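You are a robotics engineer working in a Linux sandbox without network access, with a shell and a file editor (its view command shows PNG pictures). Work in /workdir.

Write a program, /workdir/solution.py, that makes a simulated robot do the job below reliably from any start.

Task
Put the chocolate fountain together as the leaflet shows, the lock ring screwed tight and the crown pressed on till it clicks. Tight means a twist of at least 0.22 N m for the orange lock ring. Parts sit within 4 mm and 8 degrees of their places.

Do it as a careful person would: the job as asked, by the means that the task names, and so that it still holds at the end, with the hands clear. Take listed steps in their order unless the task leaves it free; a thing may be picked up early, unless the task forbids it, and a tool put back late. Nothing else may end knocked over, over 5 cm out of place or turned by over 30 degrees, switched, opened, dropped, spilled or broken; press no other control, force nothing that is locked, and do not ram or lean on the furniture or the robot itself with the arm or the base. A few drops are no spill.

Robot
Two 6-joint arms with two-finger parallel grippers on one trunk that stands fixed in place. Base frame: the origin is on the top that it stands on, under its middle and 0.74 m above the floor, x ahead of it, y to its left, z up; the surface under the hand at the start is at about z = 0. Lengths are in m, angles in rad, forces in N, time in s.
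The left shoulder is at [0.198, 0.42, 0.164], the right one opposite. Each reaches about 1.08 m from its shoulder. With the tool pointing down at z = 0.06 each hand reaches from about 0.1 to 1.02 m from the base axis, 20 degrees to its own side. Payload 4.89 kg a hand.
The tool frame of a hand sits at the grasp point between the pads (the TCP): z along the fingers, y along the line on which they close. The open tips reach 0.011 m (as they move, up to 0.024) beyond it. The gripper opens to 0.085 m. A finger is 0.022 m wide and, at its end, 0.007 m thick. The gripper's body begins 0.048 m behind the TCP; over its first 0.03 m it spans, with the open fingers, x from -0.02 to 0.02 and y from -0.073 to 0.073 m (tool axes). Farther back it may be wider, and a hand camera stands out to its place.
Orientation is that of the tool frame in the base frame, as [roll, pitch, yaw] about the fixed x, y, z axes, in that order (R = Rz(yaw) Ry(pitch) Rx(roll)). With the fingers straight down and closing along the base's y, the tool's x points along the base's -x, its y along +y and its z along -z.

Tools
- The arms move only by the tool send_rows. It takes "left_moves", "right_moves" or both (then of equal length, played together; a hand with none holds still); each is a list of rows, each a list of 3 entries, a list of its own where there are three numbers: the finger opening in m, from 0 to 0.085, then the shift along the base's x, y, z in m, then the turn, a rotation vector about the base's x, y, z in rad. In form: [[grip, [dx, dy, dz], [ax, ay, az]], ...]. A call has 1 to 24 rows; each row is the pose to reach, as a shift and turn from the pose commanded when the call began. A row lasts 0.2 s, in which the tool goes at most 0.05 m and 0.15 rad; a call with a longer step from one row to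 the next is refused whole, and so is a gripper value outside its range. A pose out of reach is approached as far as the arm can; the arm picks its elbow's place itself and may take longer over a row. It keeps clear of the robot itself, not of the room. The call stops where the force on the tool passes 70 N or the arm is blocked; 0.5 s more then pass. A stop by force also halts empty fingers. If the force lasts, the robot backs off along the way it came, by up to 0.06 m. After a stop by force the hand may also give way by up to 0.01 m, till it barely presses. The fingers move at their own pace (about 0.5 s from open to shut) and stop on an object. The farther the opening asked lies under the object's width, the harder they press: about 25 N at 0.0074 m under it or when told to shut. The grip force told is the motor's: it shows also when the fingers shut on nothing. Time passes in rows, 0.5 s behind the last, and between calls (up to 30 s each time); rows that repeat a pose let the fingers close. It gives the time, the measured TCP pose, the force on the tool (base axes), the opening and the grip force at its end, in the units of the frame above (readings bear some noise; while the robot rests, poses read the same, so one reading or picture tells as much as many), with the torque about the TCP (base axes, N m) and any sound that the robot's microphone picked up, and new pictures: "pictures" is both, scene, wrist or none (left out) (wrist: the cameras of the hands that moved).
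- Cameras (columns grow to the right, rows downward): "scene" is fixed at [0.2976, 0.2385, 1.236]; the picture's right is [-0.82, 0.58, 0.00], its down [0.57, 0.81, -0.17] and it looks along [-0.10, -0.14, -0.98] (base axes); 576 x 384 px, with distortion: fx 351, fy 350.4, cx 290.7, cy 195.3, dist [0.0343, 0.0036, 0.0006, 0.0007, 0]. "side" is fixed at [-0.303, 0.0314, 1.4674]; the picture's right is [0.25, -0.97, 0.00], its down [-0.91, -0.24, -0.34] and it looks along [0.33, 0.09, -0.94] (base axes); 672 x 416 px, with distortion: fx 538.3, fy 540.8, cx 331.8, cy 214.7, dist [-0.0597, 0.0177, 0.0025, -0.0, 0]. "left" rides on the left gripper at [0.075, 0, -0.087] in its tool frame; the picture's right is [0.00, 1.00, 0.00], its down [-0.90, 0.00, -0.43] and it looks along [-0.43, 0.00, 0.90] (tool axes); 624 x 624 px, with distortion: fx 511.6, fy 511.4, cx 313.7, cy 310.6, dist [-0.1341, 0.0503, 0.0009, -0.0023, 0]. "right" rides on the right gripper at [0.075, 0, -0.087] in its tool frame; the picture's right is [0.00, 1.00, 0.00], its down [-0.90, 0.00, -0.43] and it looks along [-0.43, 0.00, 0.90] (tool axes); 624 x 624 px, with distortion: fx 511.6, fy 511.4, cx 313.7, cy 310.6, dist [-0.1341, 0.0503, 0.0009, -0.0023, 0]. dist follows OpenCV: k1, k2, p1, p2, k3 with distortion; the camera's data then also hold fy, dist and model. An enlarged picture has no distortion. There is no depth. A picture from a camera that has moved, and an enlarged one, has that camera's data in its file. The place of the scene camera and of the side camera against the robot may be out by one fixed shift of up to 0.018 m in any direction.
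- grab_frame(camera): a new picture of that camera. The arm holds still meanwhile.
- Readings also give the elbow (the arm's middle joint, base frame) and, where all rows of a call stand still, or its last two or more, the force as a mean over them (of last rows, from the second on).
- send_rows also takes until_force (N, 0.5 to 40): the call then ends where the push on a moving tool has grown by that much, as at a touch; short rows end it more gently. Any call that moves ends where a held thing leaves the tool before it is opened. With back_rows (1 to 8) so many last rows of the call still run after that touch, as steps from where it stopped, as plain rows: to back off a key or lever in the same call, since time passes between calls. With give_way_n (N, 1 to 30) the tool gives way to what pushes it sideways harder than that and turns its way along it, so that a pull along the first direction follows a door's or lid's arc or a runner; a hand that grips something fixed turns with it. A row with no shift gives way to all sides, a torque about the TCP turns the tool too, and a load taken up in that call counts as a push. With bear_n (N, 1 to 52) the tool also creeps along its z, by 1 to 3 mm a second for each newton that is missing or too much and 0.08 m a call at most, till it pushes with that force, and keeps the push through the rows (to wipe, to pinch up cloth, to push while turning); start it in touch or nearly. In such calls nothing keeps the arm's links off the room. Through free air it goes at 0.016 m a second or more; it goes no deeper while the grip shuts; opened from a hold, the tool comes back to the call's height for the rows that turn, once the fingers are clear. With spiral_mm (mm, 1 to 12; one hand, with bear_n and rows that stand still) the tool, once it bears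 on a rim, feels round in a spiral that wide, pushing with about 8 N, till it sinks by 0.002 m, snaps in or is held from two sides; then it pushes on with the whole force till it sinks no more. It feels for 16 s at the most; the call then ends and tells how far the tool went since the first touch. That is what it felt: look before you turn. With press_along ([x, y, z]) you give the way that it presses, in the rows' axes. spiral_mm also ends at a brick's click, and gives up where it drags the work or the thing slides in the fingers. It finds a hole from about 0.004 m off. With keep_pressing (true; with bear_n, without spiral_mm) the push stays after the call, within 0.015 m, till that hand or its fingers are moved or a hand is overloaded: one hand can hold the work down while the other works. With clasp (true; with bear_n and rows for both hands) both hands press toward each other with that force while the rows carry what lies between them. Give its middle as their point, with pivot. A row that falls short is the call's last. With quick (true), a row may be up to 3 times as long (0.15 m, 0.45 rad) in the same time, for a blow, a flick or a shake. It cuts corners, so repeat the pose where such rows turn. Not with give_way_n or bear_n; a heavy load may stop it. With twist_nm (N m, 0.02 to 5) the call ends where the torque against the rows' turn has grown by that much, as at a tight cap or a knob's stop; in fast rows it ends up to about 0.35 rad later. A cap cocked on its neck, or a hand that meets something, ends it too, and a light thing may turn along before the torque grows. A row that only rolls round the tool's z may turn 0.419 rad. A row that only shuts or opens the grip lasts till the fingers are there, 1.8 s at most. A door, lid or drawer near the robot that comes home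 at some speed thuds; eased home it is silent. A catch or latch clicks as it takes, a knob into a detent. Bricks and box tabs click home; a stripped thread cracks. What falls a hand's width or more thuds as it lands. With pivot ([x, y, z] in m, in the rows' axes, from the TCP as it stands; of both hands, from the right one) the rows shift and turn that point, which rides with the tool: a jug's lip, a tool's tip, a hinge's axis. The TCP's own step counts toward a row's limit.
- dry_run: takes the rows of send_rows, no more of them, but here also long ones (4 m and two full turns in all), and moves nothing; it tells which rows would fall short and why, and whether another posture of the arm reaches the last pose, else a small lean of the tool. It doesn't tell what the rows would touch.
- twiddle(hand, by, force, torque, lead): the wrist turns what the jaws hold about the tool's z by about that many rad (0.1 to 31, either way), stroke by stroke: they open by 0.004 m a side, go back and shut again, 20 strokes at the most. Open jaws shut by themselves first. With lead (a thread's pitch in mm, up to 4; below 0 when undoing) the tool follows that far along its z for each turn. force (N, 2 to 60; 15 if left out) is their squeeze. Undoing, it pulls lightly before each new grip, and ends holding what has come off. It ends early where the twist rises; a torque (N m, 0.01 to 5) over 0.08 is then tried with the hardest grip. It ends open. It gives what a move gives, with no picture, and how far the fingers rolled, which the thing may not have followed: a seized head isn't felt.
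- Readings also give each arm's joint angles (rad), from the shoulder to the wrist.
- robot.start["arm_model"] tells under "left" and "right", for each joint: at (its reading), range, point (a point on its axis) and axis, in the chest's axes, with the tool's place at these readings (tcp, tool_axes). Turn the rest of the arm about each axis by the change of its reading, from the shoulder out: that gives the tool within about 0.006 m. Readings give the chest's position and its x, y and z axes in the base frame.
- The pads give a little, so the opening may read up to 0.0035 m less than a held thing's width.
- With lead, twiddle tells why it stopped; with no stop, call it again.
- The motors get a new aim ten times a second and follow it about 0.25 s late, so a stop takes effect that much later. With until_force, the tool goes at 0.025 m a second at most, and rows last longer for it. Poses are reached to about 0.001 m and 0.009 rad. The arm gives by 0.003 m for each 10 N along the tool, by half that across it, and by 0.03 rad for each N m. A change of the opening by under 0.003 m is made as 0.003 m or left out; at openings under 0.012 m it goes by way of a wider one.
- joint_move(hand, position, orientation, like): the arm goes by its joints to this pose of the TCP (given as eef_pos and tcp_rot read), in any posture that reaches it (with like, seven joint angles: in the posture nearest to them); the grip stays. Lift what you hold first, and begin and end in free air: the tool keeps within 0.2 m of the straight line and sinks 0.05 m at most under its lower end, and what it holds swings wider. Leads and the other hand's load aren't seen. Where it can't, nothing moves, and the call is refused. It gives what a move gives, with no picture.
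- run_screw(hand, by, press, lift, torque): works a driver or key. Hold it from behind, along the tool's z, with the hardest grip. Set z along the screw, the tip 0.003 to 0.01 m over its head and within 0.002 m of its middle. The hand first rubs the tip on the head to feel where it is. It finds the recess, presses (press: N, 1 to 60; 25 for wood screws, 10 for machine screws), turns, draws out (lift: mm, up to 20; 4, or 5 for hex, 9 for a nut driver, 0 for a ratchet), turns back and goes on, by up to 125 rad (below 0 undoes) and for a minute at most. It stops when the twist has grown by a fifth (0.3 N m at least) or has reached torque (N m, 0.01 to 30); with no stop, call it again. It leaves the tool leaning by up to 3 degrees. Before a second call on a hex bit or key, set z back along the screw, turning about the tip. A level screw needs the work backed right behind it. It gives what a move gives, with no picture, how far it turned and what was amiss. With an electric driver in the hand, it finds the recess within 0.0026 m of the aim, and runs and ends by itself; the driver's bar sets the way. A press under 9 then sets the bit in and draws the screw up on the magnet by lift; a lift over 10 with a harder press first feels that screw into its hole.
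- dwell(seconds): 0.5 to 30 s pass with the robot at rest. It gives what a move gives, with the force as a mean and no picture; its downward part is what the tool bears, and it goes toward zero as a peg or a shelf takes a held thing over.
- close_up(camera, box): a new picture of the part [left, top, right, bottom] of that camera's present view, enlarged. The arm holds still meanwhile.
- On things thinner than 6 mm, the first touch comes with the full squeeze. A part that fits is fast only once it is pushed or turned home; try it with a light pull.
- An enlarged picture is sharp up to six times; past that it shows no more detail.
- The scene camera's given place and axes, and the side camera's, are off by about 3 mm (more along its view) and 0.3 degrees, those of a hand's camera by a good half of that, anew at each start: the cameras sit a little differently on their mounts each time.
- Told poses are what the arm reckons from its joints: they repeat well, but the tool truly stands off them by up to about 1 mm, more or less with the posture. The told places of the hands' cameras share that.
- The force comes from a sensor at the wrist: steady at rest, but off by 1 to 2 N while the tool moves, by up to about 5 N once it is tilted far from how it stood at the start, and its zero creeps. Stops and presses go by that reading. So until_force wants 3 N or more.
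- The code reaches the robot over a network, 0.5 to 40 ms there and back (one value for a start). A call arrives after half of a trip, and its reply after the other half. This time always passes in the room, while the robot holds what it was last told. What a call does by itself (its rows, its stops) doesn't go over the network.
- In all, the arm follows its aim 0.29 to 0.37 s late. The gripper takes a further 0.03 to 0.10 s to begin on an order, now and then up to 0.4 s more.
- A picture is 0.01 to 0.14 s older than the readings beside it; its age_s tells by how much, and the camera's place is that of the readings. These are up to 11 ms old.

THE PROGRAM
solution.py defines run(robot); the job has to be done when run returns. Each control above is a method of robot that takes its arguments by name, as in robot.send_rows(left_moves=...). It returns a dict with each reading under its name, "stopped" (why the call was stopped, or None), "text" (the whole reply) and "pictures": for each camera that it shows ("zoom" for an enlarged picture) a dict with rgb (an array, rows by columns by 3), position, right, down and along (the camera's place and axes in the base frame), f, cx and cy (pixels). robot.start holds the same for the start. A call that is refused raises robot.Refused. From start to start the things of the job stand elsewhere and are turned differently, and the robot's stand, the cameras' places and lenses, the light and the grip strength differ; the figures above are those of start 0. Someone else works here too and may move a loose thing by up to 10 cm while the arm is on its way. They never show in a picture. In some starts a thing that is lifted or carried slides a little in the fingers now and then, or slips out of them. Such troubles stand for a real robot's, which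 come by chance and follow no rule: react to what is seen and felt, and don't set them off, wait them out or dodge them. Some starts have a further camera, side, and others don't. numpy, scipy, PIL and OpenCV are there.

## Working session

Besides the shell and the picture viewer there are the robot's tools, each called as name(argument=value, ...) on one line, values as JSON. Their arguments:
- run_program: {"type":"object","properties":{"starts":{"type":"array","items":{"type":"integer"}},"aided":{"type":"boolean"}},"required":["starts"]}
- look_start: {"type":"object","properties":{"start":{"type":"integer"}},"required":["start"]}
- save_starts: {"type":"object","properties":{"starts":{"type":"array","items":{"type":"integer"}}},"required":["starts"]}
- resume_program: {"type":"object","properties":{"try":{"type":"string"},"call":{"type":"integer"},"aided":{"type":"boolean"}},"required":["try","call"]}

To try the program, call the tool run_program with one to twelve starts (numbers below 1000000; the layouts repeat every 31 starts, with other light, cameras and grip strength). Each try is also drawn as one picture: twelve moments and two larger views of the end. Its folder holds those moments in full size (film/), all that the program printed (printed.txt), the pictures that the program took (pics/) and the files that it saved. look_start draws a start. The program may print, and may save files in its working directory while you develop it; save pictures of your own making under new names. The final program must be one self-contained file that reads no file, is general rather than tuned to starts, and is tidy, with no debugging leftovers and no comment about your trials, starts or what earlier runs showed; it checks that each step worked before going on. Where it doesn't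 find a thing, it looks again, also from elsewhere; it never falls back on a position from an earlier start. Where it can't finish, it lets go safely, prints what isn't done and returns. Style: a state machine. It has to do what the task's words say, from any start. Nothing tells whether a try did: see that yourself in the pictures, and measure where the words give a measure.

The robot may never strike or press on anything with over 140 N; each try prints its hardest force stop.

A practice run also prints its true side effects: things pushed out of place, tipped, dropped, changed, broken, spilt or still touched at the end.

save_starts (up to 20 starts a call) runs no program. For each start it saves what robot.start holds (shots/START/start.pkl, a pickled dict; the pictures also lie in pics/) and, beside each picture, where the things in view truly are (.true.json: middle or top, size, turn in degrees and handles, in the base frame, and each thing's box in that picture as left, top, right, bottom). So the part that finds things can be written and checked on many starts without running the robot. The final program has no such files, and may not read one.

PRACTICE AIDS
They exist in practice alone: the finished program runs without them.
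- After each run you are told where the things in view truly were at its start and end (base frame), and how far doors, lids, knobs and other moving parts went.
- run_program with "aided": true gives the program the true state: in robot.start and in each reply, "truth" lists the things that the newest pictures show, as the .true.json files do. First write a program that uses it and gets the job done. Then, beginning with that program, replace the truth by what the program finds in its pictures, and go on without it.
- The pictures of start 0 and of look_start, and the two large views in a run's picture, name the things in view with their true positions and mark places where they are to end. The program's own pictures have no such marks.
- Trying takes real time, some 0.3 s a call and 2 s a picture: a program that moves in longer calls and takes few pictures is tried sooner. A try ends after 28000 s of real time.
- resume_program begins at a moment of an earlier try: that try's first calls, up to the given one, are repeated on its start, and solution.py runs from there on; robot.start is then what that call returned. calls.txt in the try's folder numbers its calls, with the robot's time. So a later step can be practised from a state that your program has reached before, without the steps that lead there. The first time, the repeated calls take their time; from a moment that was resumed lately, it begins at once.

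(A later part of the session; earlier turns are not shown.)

```bash
cd /workdir; grep -v '^  [0-9]' runs/017_start15/log.txt | cut -c1-200
```

```text
== survey basin t=0 call=0 cpu=1 
   fit#0 locate_resting auger e=0.71 c=0.95 d=0.44 p=[ 499.5 -184.     6. ] moved=[ 0.6 -0.2  0. ] lean=0.0 true_err [-0.5  1.9 -0.5] tilt 0
   fit#1 locate_resting crown e=0.78 c=0.82 d=0.33 p=[405.8 200.   -0. ] moved=[ 0.1 -1.2 -0. ] lean=0.0 true_err [-2.2  1.  -0. ] tilt 0
   places {'basin': [422, 387, 0], 'lock ring': [412, 107, 0], 'large tier': [327, -182, 0], 'medium tier': [338, -379, 0], 'base': [256, 42, 0], 'small tier': [113, -171, 0], 'column': [403, -20, 0],
== choose basin t=50.1 call=14 cpu=20 
   fit#2 calibrate fountain e=0.80 c=0.87 d=0.23 p=[258.   39.8  -0.6] moved=[ 2.  -2.5 -0.5] lean=0.0 true_err [-0.  -0.2 -0.6] tilt 0
   fit#3 calibrate fountain e=0.81 c=0.75 d=0.50 p=[258.6  40.   -0.8] moved=[ 2.6 -2.3 -0.7] lean=0.0 true_err [ 0.6 -0.  -0.8] tilt 0
   fit#4 calibrate fountain e=0.77 c=0.71 d=0.23 p=[ 2.589e+02  4.030e+01 -2.000e-01] moved=[ 2.9 -2.  -0.1] lean=0.0 true_err [ 0.9  0.3 -0.2] tilt 0
   fit#5 calibrate fountain e=0.80 c=0.85 d=0.49 p=[258.9  40.4  -0.4] moved=[ 2.9 -1.9 -0.3] lean=0.0 true_err [ 0.9  0.4 -0.4] tilt 0
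   calibrated left [-0.16 -0.24 -0.59] [-0.6  0.8  0.2] [ 75.2   0.  -89.6] base [258.6  40.1   0. ]
== approach basin t=83.8 call=25 cpu=22 left tilt -9 gap 0.012 at [0.425 0.387 0.031] spot None
   fit#6 locate_resting basin e=0.95 c=0.98 d=0.11 p=[ 4.227e+02  3.881e+02 -3.000e-01] moved=[ 0.9  0.9 -0.3] lean=0.0 true_err [ 0.7  0.1 -0.8] tilt 0
== grasp basin t=89.4 call=27 cpu=22 
PRINT basin: the fingers shut to 9 mm
== recover basin t=95.4 call=30 cpu=22 
== choose basin t=99.5 call=32 cpu=22 
== approach basin t=99.5 call=32 cpu=23 left tilt -9 gap 0.012 at [0.426 0.388 0.03 ] spot None
   fit#7 locate_resting basin e=0.10 c=0.16 d=0.32 p=[429.8 374.3  -0. ] moved=[  7.1 -13.8  -0. ] lean=0.0 true_err [ 3.8 67.3 -0.5] tilt 0
PRINT basin: it is not where it was
   places {'lock ring': [412, 107, 0], 'large tier': [327, -182, 0], 'medium tier': [338, -379, 0], 'base': [259, 40, 0], 'small tier': [113, -171, 0], 'column': [403, -20, 0], 'auger': [499, -184, 6]
== choose basin t=107.0 call=36 cpu=24 
== approach basin t=107.0 call=36 cpu=25 left tilt -9 gap 0.012 at [0.429 0.307 0.031] spot None
   fit#8 locate_resting basin e=0.93 c=0.96 d=0.11 p=[ 4.269e+02  3.075e+02 -2.000e-01] moved=[ 1.   0.6 -0.2] lean=0.0 true_err [ 0.9  0.5 -0.7] tilt 0
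== grasp basin t=112.3 call=38 cpu=25 
== carry basin t=122.2 call=43 cpu=25 
== align basin t=125.9 call=44 cpu=25 
   fit#9 measure_hold basin e=0.95 c=0.59 d=0.10 p=[237.3  61.6 141.9] moved=[-0.  -0.1  0. ] lean=0.3 true_err [ 0.3 -0.4 -0.6] tilt 0
   fit#10 sight_fountain fountain e=0.74 c=0.55 d=0.32 p=[ 2.584e+02  4.000e+01 -1.000e-01] moved=[-0.2 -0.2 -0.1] lean=0.0 true_err [ 0.4 -0.  -0.1] tilt 0
== insert basin t=126.8 call=45 cpu=26 
== inspect basin t=138.1 call=50 cpu=26 
   fit#11 sight_fountain fountain e=0.74 c=0.72 d=0.11 p=[ 2.582e+02  3.980e+01 -2.000e-01] moved=[-0.2 -0.1 -0.2] lean=0.0 true_err [ 0.2 -0.2 -0.2] tilt 0
   fit#12 measure_fitted basin e=0.82 c=0.71 d=0.15 p=[258.2  39.9  54.8] moved=[-0.   0.  -0.2] lean=0.3 true_err [ 0.3 -0.2 -0.6] tilt 0
PRINT basin: -0.2 mm, 0.3 degrees off its seat
== choose lock ring t=139.0 call=51 cpu=26 
== approach lock ring t=139.0 call=51 cpu=27 left tilt -9 gap 0.012 at [0.414 0.105 0.024] spot None
   fit#13 locate_resting lock ring e=0.93 c=0.95 d=0.22 p=[ 4.140e+02  1.041e+02 -1.000e-01] moved=[ 2.3 -2.7 -0.1] lean=0.0 true_err [-0.   0.1 -0.1] tilt 0
== grasp lock ring t=143.8 call=53 cpu=27 
== carry lock ring t=153.7 call=58 cpu=27 
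== align lock ring t=156.5 call=59 cpu=27 
   fit#14 measure_hold lock ring e=0.75 c=1.00 d=0.24 p=[286.8  11.1 141.1] moved=[ 0.3 -0.4 -0.7] lean=0.6 true_err [ 0.8  0.1 -0.9] tilt 0
   fit#15 sight_fountain fountain e=0.67 c=0.81 d=0.13 p=[258.2  40.1  -0. ] moved=[-0.   0.3 -0. ] lean=0.0 true_err [ 0.2  0.1 -0. ] tilt 0
== insert lock ring t=157.4 call=60 cpu=28 
== tighten lock ring t=167.1 call=65 cpu=28 
   fit#16 sight_fountain fountain e=0.71 c=0.75 d=0.12 p=[ 2.584e+02  4.030e+01 -1.000e-01] moved=[ 0.2  0.2 -0.1] lean=0.0 true_err [ 0.4  0.3 -0.1] tilt 0
   fit#17 measure_fitted lock ring e=0.83 c=0.85 d=0.41 p=[259.2  39.8  81.9] moved=[ 0.8 -0.5  4.9] lean=0.3 true_err [ 1.1 -0.2 -1.1] tilt 0
== inspect lock ring t=235.5 call=72 cpu=28 
   fit#18 sight_fountain fountain e=0.88 c=0.67 d=0.11 p=[ 2.58e+02  4.08e+01 -1.00e-01] moved=[-0.4  0.5 -0.1] lean=0.0 true_err [-0.  -0.2 -0.1] tilt 0
   fit#19 measure_fitted lock ring e=0.80 c=0.54 d=0.42 p=[258.5  40.2  75.6] moved=[ 0.5 -0.6 -1.4] lean=0.4 true_err [ 0.5 -0.8 -1.4] tilt 0
PRINT lock ring: -1.4 mm, 0.4 degrees off its seat
== choose auger t=236.3 call=73 cpu=28 
== approach auger t=236.3 call=73 cpu=29 left tilt 9 gap 0.012 at [ 0.498 -0.181  0.165] spot None
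   fit#20 locate_resting auger e=0.76 c=0.93 d=0.33 p=[ 500.1 -185.     6. ] moved=[ 0.6 -0.9  0. ] lean=0.1 true_err [ 0.1  1.  -0.5] tilt 0
== grasp auger t=241.1 call=75 cpu=29 
== carry auger t=250.6 call=80 cpu=29 
== align auger t=254.4 call=81 cpu=29 
   fit#21 measure_hold auger e=0.66 c=-0.08 d=1.91 p=[217.7  28.3 110.7] moved=[ 0.5 -1.2 -2.4] lean=1.4 true_err [ 1.9 -2.1 -1.8] tilt 0
   fit#22 sight_fountain fountain e=0.87 c=0.82 d=0.23 p=[257.7  41.    0. ] moved=[-0.3  0.2  0. ] lean=0.0 true_err [-0.3  0.   0. ] tilt 0
== insert auger t=255.3 call=82 cpu=30 
== inspect auger t=266.0 call=87 cpu=30 
   fit#23 sight_fountain fountain e=0.77 c=0.88 d=0.22 p=[257.7  41.3  -0. ] moved=[ 0.   0.3 -0. ] lean=0.0 true_err [-0.3  0.3 -0. ] tilt 0
   fit#24 measure_fitted auger e=0.56 c=0.55 d=0.95 p=[256.  45.  50.] moved=[-1.7  3.7 -8. ] lean=0.7 true_err [ 0.5  0.2 -8.5] tilt 3
PRINT auger: -8.0 mm, 0.7 degrees off its seat
== choose column t=266.9 call=88 cpu=30 
== approach column t=266.9 call=88 cpu=31 left tilt 9 gap 0.012 at [ 0.401 -0.017  0.137] spot None
   fit#25 locate_resting column e=0.89 c=0.53 d=0.26 p=[405.6 -21.9  -0. ] moved=[ 2.5 -1.9 -0. ] lean=0.2 true_err [ 0.7 -0.1 -0. ] tilt 0
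== grasp column t=270.9 call=90 cpu=31 
== carry column t=280.1 call=95 cpu=31 
== align column t=282.8 call=96 cpu=31 
   fit#26 measure_hold column e=0.91 c=0.27 d=0.36 p=[268.5  24.  228.5] moved=[ 0.1 -0.1 -0.5] lean=0.4 true_err [ 0.6 -0.5 -0.5] tilt 0
   fit#27 sight_fountain fountain e=0.78 c=0.89 d=0.31 p=[257.6  41.8  -0. ] moved=[-0.1  0.5 -0. ] lean=0.0 true_err [-0.4  0.8 -0. ] tilt 0
== insert column t=283.7 call=97 cpu=31 
== inspect column t=300.6 call=103 cpu=31 
   fit#28 sight_fountain fountain e=0.89 c=0.80 d=0.19 p=[ 2.58e+02  4.14e+01 -1.00e-01] moved=[ 0.4 -0.4 -0.1] lean=0.0 true_err [ 0.   0.4 -0.1] tilt 0
   fit#29 measure_fitted column e=0.86 c=0.42 d=0.55 p=[258.1  41.8  71.6] moved=[ 0.1  0.4 -0.4] lean=0.3 true_err [ 1.2  0.4 -0.4] tilt 0
PRINT column: -0.4 mm, 0.3 degrees off its seat
== choose large tier t=301.5 call=104 cpu=32 
== approach large tier t=301.5 call=104 cpu=32 left tilt -37 gap 0.012 at [ 0.334 -0.18   0.048] spot None
   fit#30 locate_resting large tier e=0.78 c=0.88 d=0.20 p=[ 3.284e+02 -1.851e+02 -1.000e-01] moved=[ 1.7 -2.9 -0.1] lean=0.0 true_err [ 0.4 -0.1 -0.1] tilt 0
== grasp large tier t=307.6 call=106 cpu=33 
== carry large tier t=317.5 call=111 cpu=33 
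== align large tier t=320.8 call=112 cpu=33 
   fit#31 measure_hold large tier e=0.91 c=0.94 d=0.17 p=[258.7  40.9 232.8] moved=[ 0.2 -0.2 -0.5] lean=0.3 true_err [ 0.7 -0.1 -0.2] tilt 0
   fit#32 sight_fountain fountain e=0.69 c=0.31 d=0.31 p=[258.2  41.    0. ] moved=[ 0.2 -0.4  0. ] lean=0.0 true_err [ 0.2 -0.   0. ] tilt 0
== insert large tier t=321.6 call=113 cpu=33 
== inspect large tier t=337.4 call=119 cpu=33 
   fit#33 sight_fountain fountain e=0.65 c=0.67 d=0.24 p=[ 2.58e+02  4.08e+01 -2.00e-01] moved=[-0.2 -0.2 -0.2] lean=0.0 true_err [ 0.  -0.2 -0.2] tilt 0
   fit#34 measure_fitted large tier e=0.61 c=0.95 d=0.66 p=[258.7  41.4 102.2] moved=[0.7 0.7 0.2] lean=0.6 true_err [ 1.9  0.3 -0.8] tilt 0
PRINT large tier: +0.2 mm, 0.6 degrees off its seat
== choose medium tier t=338.2 call=120 cpu=34 
== approach medium tier t=338.2 call=120 cpu=34 left tilt -9 gap 0.012 at [ 0.341 -0.377  0.045] spot None
   fit#35 locate_resting medium tier e=0.76 c=0.97 d=0.21 p=[ 339.9 -381.7   -0. ] moved=[ 1.6 -2.7 -0. ] lean=0.0 true_err [ 0.9  0.3 -0.5] tilt 0
== grasp medium tier t=343.9 call=122 cpu=34 
== carry medium tier t=353.1 call=127 cpu=34 
== align medium tier t=357.0 call=128 cpu=35 
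   fit#36 measure_hold medium tier e=0.93 c=0.53 d=0.15 p=[307.5  90.7 233.1] moved=[ 0.5  0.4 -0.5] lean=0.3 true_err [0.6 0.6 0.6] tilt 0
   fit#37 sight_fountain fountain e=0.73 c=0.68 d=0.25 p=[2.579e+02 4.150e+01 1.000e-01] moved=[-0.1  0.8  0.1] lean=0.0 true_err [-0.1  0.5  0.1] tilt 0
== insert medium tier t=357.8 call=129 cpu=35 
== inspect medium tier t=371.2 call=134 cpu=35 
   fit#38 sight_fountain fountain e=0.72 c=0.73 d=0.21 p=[ 2.58e+02  4.11e+01 -1.00e-01] moved=[ 0.1 -0.4 -0.1] lean=0.0 true_err [ 0.   0.1 -0.1] tilt 0
   fit#39 measure_fitted medium tier e=0.58 c=0.43 d=0.46 p=[258.3  41.2 143. ] moved=[0.2 0.1 5. ] lean=1.2 true_err [ 0.  -0.1  5.5] tilt 1
PRINT medium tier: +5.0 mm, 1.2 degrees off its seat
== choose small tier t=372.0 call=135 cpu=35 
   fit#40 calibrate fountain e=0.67 c=0.75 d=0.33 p=[255.1  39.8  -0.5] moved=[-2.9 -1.3 -0.5] lean=0.0 true_err [-2.9 -1.2 -0.5] tilt 0
   fit#41 calibrate fountain e=0.72 c=0.77 d=0.62 p=[256.1  42.7  -0.6] moved=[-1.9  1.6 -0.6] lean=0.0 true_err [-1.9  1.7 -0.6] tilt 0
   fit#42 calibrate fountain e=0.78 c=0.79 d=0.32 p=[ 2.591e+02  4.250e+01 -1.000e-01] moved=[ 1.   1.4 -0.1] lean=0.0 true_err [ 1.1  1.5 -0.1] tilt 0
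   fit#43 calibrate fountain e=0.77 c=0.76 d=0.61 p=[259.1  39.6  -0.4] moved=[ 1.1 -1.5 -0.4] lean=0.0 true_err [ 1.1 -1.4 -0.4] tilt 0
   calibrated right [-1.29 -1.1  -1.1 ] [ 0.7 -0.8 -0.2] [ 75.4  -1.  -87.3] base [257.2  40.8   0. ]
== approach small tier t=402.7 call=145 cpu=37 right tilt -9 gap 0.012 at [ 0.116 -0.168  0.043] spot None
   fit#44 locate_resting small tier e=0.75 c=0.89 d=0.22 p=[ 112.9 -173.3    0. ] moved=[-0.2 -2.5  0. ] lean=0.0 true_err [-0.1 -0.3  0. ] tilt 0
== grasp small tier t=410.9 call=148 cpu=38 
== carry small tier t=420.1 call=153 cpu=38 
== align small tier t=423.6 call=154 cpu=38 
   fit#45 measure_hold small tier e=0.85 c=0.64 d=0.20 p=[293.   75.7 233.3] moved=[ 0.2  0.  -0.3] lean=0.5 true_err [-0.1 -0.3  0.3] tilt 0
   fit#46 sight_fountain fountain e=0.67 c=0.64 d=0.23 p=[2.574e+02 4.050e+01 2.000e-01] moved=[ 0.1 -0.3  0.2] lean=0.0 true_err [-0.6 -0.5  0.2] tilt 0
== insert small tier t=424.5 call=155 cpu=38 
== inspect small tier t=436.1 call=160 cpu=38 
   fit#47 sight_fountain fountain e=0.67 c=0.74 d=0.21 p=[257.2  40.7   0. ] moved=[-0.2  0.2  0. ] lean=0.0 true_err [-0.8 -0.3  0. ] tilt 0
   fit#48 measure_fitted small tier e=0.68 c=0.29 d=0.39 p=[257.2  40.6 170. ] moved=[-0.  -0.1  1. ] lean=0.4 true_err [-0.8 -0.5  1. ] tilt 0
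PRINT small tier: +1.0 mm, 0.4 degrees off its seat
== choose crown t=437.0 call=161 cpu=39 
== approach crown t=437.0 call=161 cpu=39 right tilt -9 gap 0.012 at [0.408 0.202 0.027] spot None
   fit#49 locate_resting crown e=0.75 c=0.97 d=0.24 p=[407.4 198.3  -0. ] moved=[ 1.6 -1.6 -0. ] lean=0.0 true_err [-0.6 -0.7 -0. ] tilt 0
== grasp crown t=442.0 call=163 cpu=40 
== carry crown t=451.4 call=168 cpu=40 
== align crown t=454.3 call=169 cpu=40 
   fit#50 measure_hold crown e=0.45 c=0.92 d=0.40 p=[278.8  62.2 233.5] moved=[ 0.7  0.4 -0.1] lean=1.2 true_err [ 0.6  0.  -0.5] tilt 1
   fit#51 sight_fountain fountain e=0.62 c=0.65 d=0.20 p=[2.573e+02 4.060e+01 1.000e-01] moved=[ 0.1 -0.1  0.1] lean=0.0 true_err [-0.7 -0.4  0.1] tilt 0
== insert crown t=455.1 call=170 cpu=40 
== inspect crown t=465.1 call=175 cpu=40 
   fit#52 sight_fountain fountain e=0.65 c=0.63 d=0.23 p=[257.2  40.3   0. ] moved=[-0.1 -0.3  0. ] lean=0.0 true_err [-0.8 -0.7  0. ] tilt 0
   fit#53 measure_fitted crown e=0.40 c=0.70 d=0.75 p=[259.8  42.7 201.6] moved=[ 2.5  2.4 -2.4] lean=1.4 true_err [ 1.6  2.6 -2.5] tilt 0
PRINT crown: -2.4 mm, 1.4 degrees off its seat
== choose crown t=466.0 call=176 cpu=41 
== finish crown t=466.0 call=176 cpu=41 
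PRINT The fountain is put together.
== end t=473.0 calls=178 cpu=41
```

View /workdir/runs/017_start15/film.png

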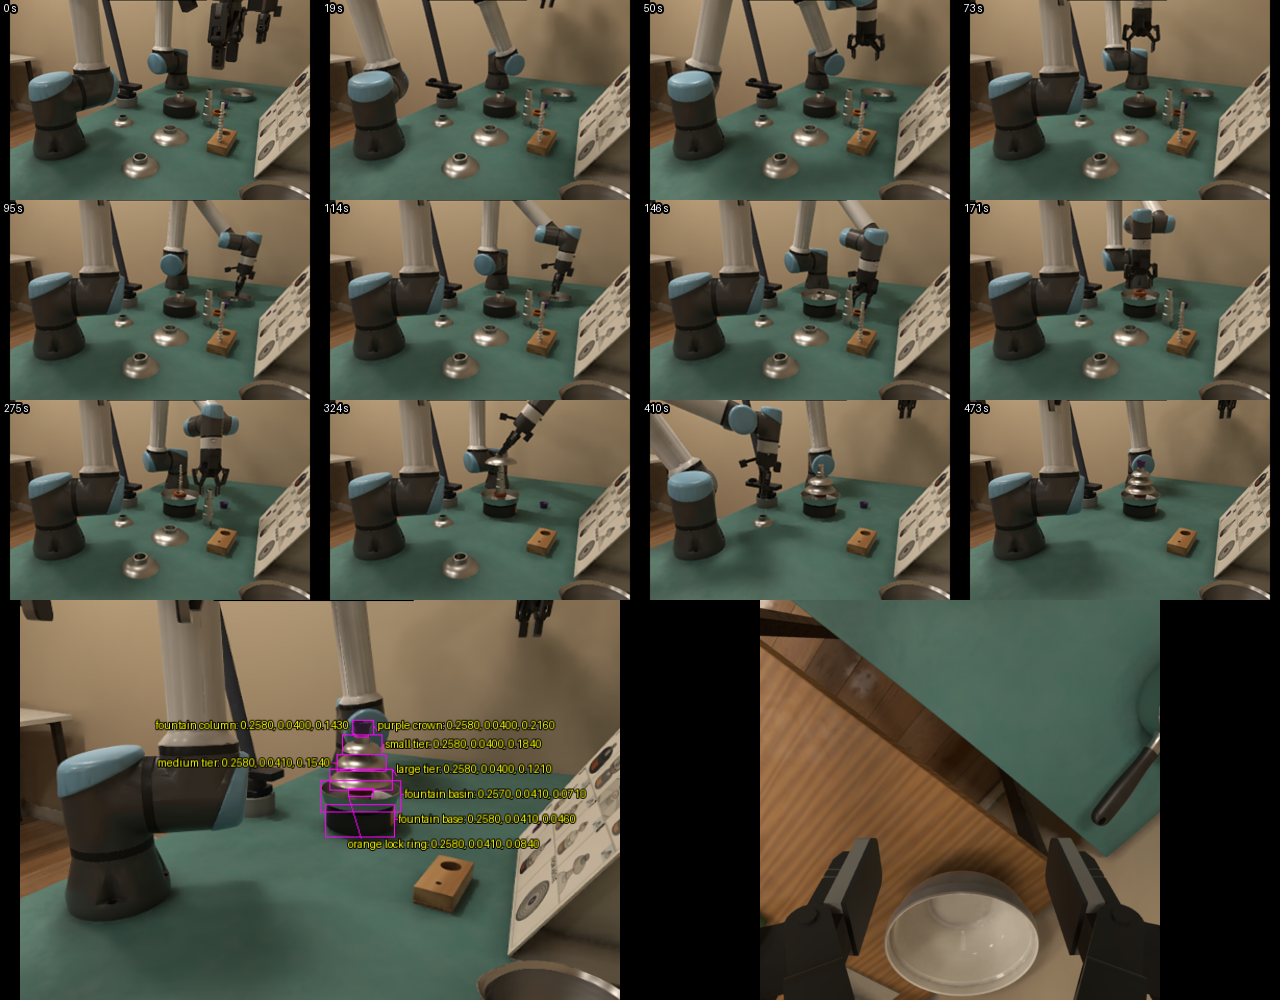

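```bash
cd /workdir && cat > lg.sh <<'E'
#!/bin/bash
# lg.sh run 'state regex' : raw calls within matching states
awk -v pat="$2" '/^==/{on=($0~pat)} on' runs/$1/log.txt | sed -E "s/\{'until_force': ([0-9]+)\}/uf\1/; s/the force on the tool changed by as much as was asked.*/TOUCH/; s/\{'pictures': 'wrist'\}/PIC/" | cut -c1-${3:-190}
E
chmod +x lg.sh; ./lg.sh 017_start15 'insert (column|auger|crown|large|basin)|tighten|grasp basin' | grep -v 'fit#'
```

```text
== grasp basin t=89.4 call=27 cpu=22 
  28 t=91.2  l5 [72,[1.5,0.7,-53.0]]  -> [426.6,388.0,62.4] [-3.14,-0.159,-3.14] F[0.4,0.1,1.0] M[-0.02,0.06,0.0] w0.0724 g0.0  
  29 t=93.7  l9 [72,[-0.6,0.1,-32.0]] uf6 -> [425.6,387.8,30.6] [-3.14,-0.159,-3.14] F[0.6,-0.5,0.8] M[0.11,0.07,0.01] w0.0724 g0.1  
  30 t=95.4  l2 [0,[0.0,0.0,0.0]]  -> [426.4,388.0,31.4] [-3.128,-0.157,3.141] F[0.2,-1.6,4.5] M[-0.28,0.05,0.01] w0.0091 g20.8  
PRINT basin: the fingers shut to 9 mm
== grasp basin t=112.3 call=38 cpu=25 
  39 t=114.1  l5 [72,[1.5,0.5,-53.5]]  -> [430.4,307.8,62.1] [3.142,-0.157,-3.138] F[-0.4,-1.0,1.0] M[0.13,-0.02,-0.02] w0.0721 g0.0  
  40 t=116.6  l9 [72,[-0.2,-0.3,-31.7]] uf6 -> [430.4,307.6,29.9] [3.142,-0.157,-3.138] F[0.6,-0.9,1.0] M[0.1,0.1,-0.04] w0.0721 g0.0  
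  41 t=118.5  l2 [0,[0.0,0.0,0.0]]  -> [430.3,307.6,30.0] [3.142,-0.159,-3.137] F[0.2,-0.8,1.0] M[-0.03,0.1,-0.03] w0.0476 g21.0  
  42 t=120.6  l7 [0,[0.0,0.0,35.0]]  -> [429.9,307.7,64.5] [3.142,-0.159,-3.138] F[0.1,-0.5,-1.6] M[0.09,0.03,-0.01] w0.0476 g20.8  
  43 t=122.2  l5 [0,[0.0,0.0,50.0]]  -> [430.0,307.6,115.2] [3.142,-0.157,-3.138] F[-0.4,-0.7,-1.3] M[0.1,-0.05,-0.01] w0.0476 g20.6  
== insert basin t=126.8 call=45 cpu=26 
  46 t=129.5  l8 [0,[21.0,-21.6,-43.9]]  -> [260.9,37.2,128.0] [3.142,-0.154,2.354] F[0.1,-0.5,-0.4] M[0.04,0.03,0.01] w0.0476 g20.5  
  47 t=132.6  l12 [0,[-0.2,0.5,-37.8]] uf5 -> [260.7,37.6,90.6] [3.142,-0.154,2.354] F[-0.3,-0.3,-0.9] M[0.01,-0.04,0.03] w0.0476 g21.1  
  48 t=135.0  l8 [0,[0.0,0.1,-6.6]] uf4 -> [261.0,37.7,85.2] [3.142,-0.154,2.354] F[0.5,-0.5,-0.3] M[0.05,0.07,0.02] w0.0476 g20.4 stopped in row 8 (left hand): TOUCH
  49 t=136.3  l2 [72,[0.0,0.0,0.0]]  -> [261.1,37.6,85.2] [3.142,-0.154,2.354] F[0.6,-0.4,1.5] M[0.05,0.11,0.02] w0.0724 g0.1  
  50 t=138.1  l6 [72,[0.0,0.0,60.0]]  -> [260.6,37.7,145.0] [3.14,-0.159,2.355] F[0.1,0.3,0.6] M[-0.07,0.08,0.02] w0.0724 g0.0  
== tighten lock ring t=167.1 call=65 cpu=28 
  66 t=168.6  l4 [78,[-1.7,1.8,-2.7]]  -> [258.3,39.7,165.5] [-3.14,-0.005,2.356] F[0.7,-0.7,1.2] M[0.1,0.1,-0.02] w0.0784 g0.0  
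  67 t=169.5  l1 [78,[0.0,0.0,0.0]] PIC -> [258.3,39.7,165.4] [-3.14,-0.005,2.356] F[0.9,-0.8,1.4] M[0.1,0.14,-0.02] w0.0784 g0.2  
  68 t=171.4  l5 [78,[0.1,0.6,-40.8]]  -> [257.9,40.5,124.5] [3.138,0.005,2.356] F[-0.3,-0.1,1.3] M[0.04,-0.02,0.03] w0.0784 g0.0  
  69 t=173.4  l7 [78,[0.5,-0.2,-19.9]] uf6 -> [259.0,40.3,104.5] [-3.136,0.002,2.356] F[-0.4,0.0,0.9] M[-0.01,-0.01,0.0] w0.0784 g0.0  
  70 t=232.3 twiddle l  {'hand': 'left','by': 20,'force': 25,'torque': 0.35,'lead': 3.0} -> [258.3,40.4,98.7] [-3.138,-0.011,2.131] F[1.6,-0.4,1.2] M[0.07,0.24,0.01] w0.0665 g0.0 the twist a
  71 t=233.6  l2 [78,[0.0,0.0,0.0]]  -> [258.3,40.4,98.7] [-3.138,-0.011,2.131] F[1.1,-0.3,1.1] M[0.05,0.17,-0.01] w0.0784 g0.1  
  72 t=235.5  l6 [78,[0.0,0.0,60.0]]  -> [258.2,40.5,158.7] [-3.138,-0.011,2.131] F[0.5,-0.2,0.2] M[0.05,0.12,0.0] w0.0784 g0.0  
== insert auger t=255.3 call=82 cpu=30 
  83 t=257.8  l7 [0,[37.5,15.8,-12.9]]  -> [253.2,48.7,258.9] [3.131,0.182,2.098] F[0.4,0.3,0.9] M[0.0,0.1,-0.03] w0.0101 g20.5  
  84 t=260.6  l11 [0,[0.1,0.1,-34.9]] uf5 -> [253.3,48.9,224.0] [-3.135,0.182,2.101] F[1.7,-0.3,1.8] M[0.11,0.2,-0.04] w0.0101 g20.6  
  85 t=262.9  l8 [0,[-0.0,-0.1,-6.2]] uf4 -> [253.5,48.3,217.5] [-3.142,0.175,2.1] F[1.1,0.4,1.7] M[0.02,0.21,-0.06] w0.0101 g21.2  
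  86 t=264.2  l2 [34,[0.0,0.0,0.0]]  -> [253.5,48.3,217.5] [-3.142,0.175,2.1] F[1.3,0.4,1.5] M[0.02,0.24,-0.05] w0.0336 g0.0  
  87 t=266.0  l6 [34,[0.0,0.0,60.0]]  -> [253.4,48.5,278.1] [-3.142,0.176,2.1] F[1.1,-0.1,0.4] M[0.06,0.17,-0.04] w0.0336 g0.1  
== insert column t=283.7 call=97 cpu=31 
  98 t=285.9  l5 [0,[-11.1,18.8,-13.5]]  -> [255.2,46.5,352.6] [3.14,0.157,2.1] F[1.0,0.3,-0.4] M[0.03,0.18,-0.02] w0.0241 g21.2  
  99 t=290.6  l20 [0,[-0.1,-0.0,-69.2]] uf5 -> [255.3,46.9,282.7] [3.14,0.166,2.099] F[1.9,0.4,-1.0] M[-0.01,0.29,-0.05] w0.0241 g20.7  
  100 t=295.2  l20 [0,[-0.3,-0.5,-68.5]] uf5 -> [255.2,45.8,214.5] [3.14,0.166,2.099] F[0.9,0.3,-0.2] M[0.03,0.15,-0.03] w0.0241 g20.6  
  101 t=297.5  l8 [0,[-0.2,0.7,-6.5]] uf4 -> [254.9,46.3,209.0] [3.14,0.166,2.099] F[1.2,0.4,1.4] M[-0.01,0.21,-0.04] w0.0241 g20.3  
  102 t=298.7  l2 [48,[0.0,0.0,0.0]]  -> [254.4,47.1,208.1] [-3.137,0.16,2.101] F[0.5,0.5,1.2] M[-0.03,0.11,-0.05] w0.0476 g0.0  
  103 t=300.6  l6 [48,[0.0,0.0,60.0]]  -> [254.5,47.2,267.7] [-3.137,0.16,2.101] F[1.0,0.1,0.9] M[0.05,0.18,-0.06] w0.0476 g0.2  
== insert large tier t=321.6 call=113 cpu=33 
  114 t=323.5  l4 [0,[-0.3,-0.1,-12.8]]  -> [265.9,43.4,268.7] [-3.14,-0.644,-2.875] F[0.3,-0.4,0.1] M[0.1,-0.03,-0.08] w0.0458 g20.5  
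  115 t=327.6  l17 [0,[-0.0,-0.1,-56.6]] uf5 -> [265.6,42.7,212.7] [3.131,-0.648,-2.867] F[0.0,-1.5,0.3] M[0.23,-0.06,-0.16] w0.0458 g20.9  
  116 t=331.6  l17 [0,[0.2,0.4,-57.2]] uf5 -> [265.5,43.6,155.4] [-3.14,-0.646,-2.875] F[0.8,-1.6,0.2] M[0.26,0.0,-0.19] w0.0458 g21.4  
  117 t=333.6  l8 [0,[0.3,-0.5,-6.2]] uf4 -> [266.0,43.2,151.0] [3.134,-0.654,-2.87] F[0.5,-0.5,0.4] M[0.15,0.04,-0.1] w0.0458 g20.7 stopped in row 7 (left hand): TOUCH
  118 t=334.9  l2 [70,[0.0,0.0,0.0]]  -> [266.0,43.3,150.9] [3.134,-0.654,-2.87] F[0.7,-0.6,0.9] M[0.11,0.07,-0.08] w0.0696 g0.0  
  119 t=337.4  l9 [70,[0.0,0.0,113.1]]  -> [266.4,43.4,264.1] [3.134,-0.654,-2.87] F[1.1,-0.9,0.7] M[0.14,0.11,-0.13] w0.0696 g0.1  
== insert crown t=455.1 call=170 cpu=40 
  171 t=457.4  r6 [0,[-21.1,-21.2,-13.5]]  -> [259.6,43.7,247.2] [3.138,-0.173,-2.358] F[-0.2,1.2,0.2] M[-0.13,-0.03,0.05] w0.0413 g20.4  
  172 t=459.1  r5 [0,[0.1,-0.3,-11.4]] uf5 -> [259.9,43.3,235.8] [-3.138,-0.185,-2.36] F[-1.0,2.0,0.6] M[-0.19,-0.17,0.07] w0.0413 g20.6  
  173 t=461.6  r9 [0,[-0.2,0.1,-8.0]] uf12 -> [259.9,43.1,230.8] [3.14,-0.175,-2.358] F[0.3,0.2,8.9] M[-0.11,-0.04,0.03] w0.0413 g20.5  {'heard': 'snap'}
  174 t=463.2  r2 [65,[0.0,0.0,0.0]]  -> [259.9,43.1,230.8] [3.14,-0.175,-2.358] F[-0.3,0.9,0.8] M[-0.09,-0.05,0.03] w0.0655 g0.0  
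  175 t=465.1  r6 [65,[0.0,0.0,60.0]]  -> [259.5,42.9,287.8] [3.14,-0.175,-2.358] F[-0.2,1.5,-0.2] M[-0.2,-0.03,0.02] w0.0655 g0.0  
```

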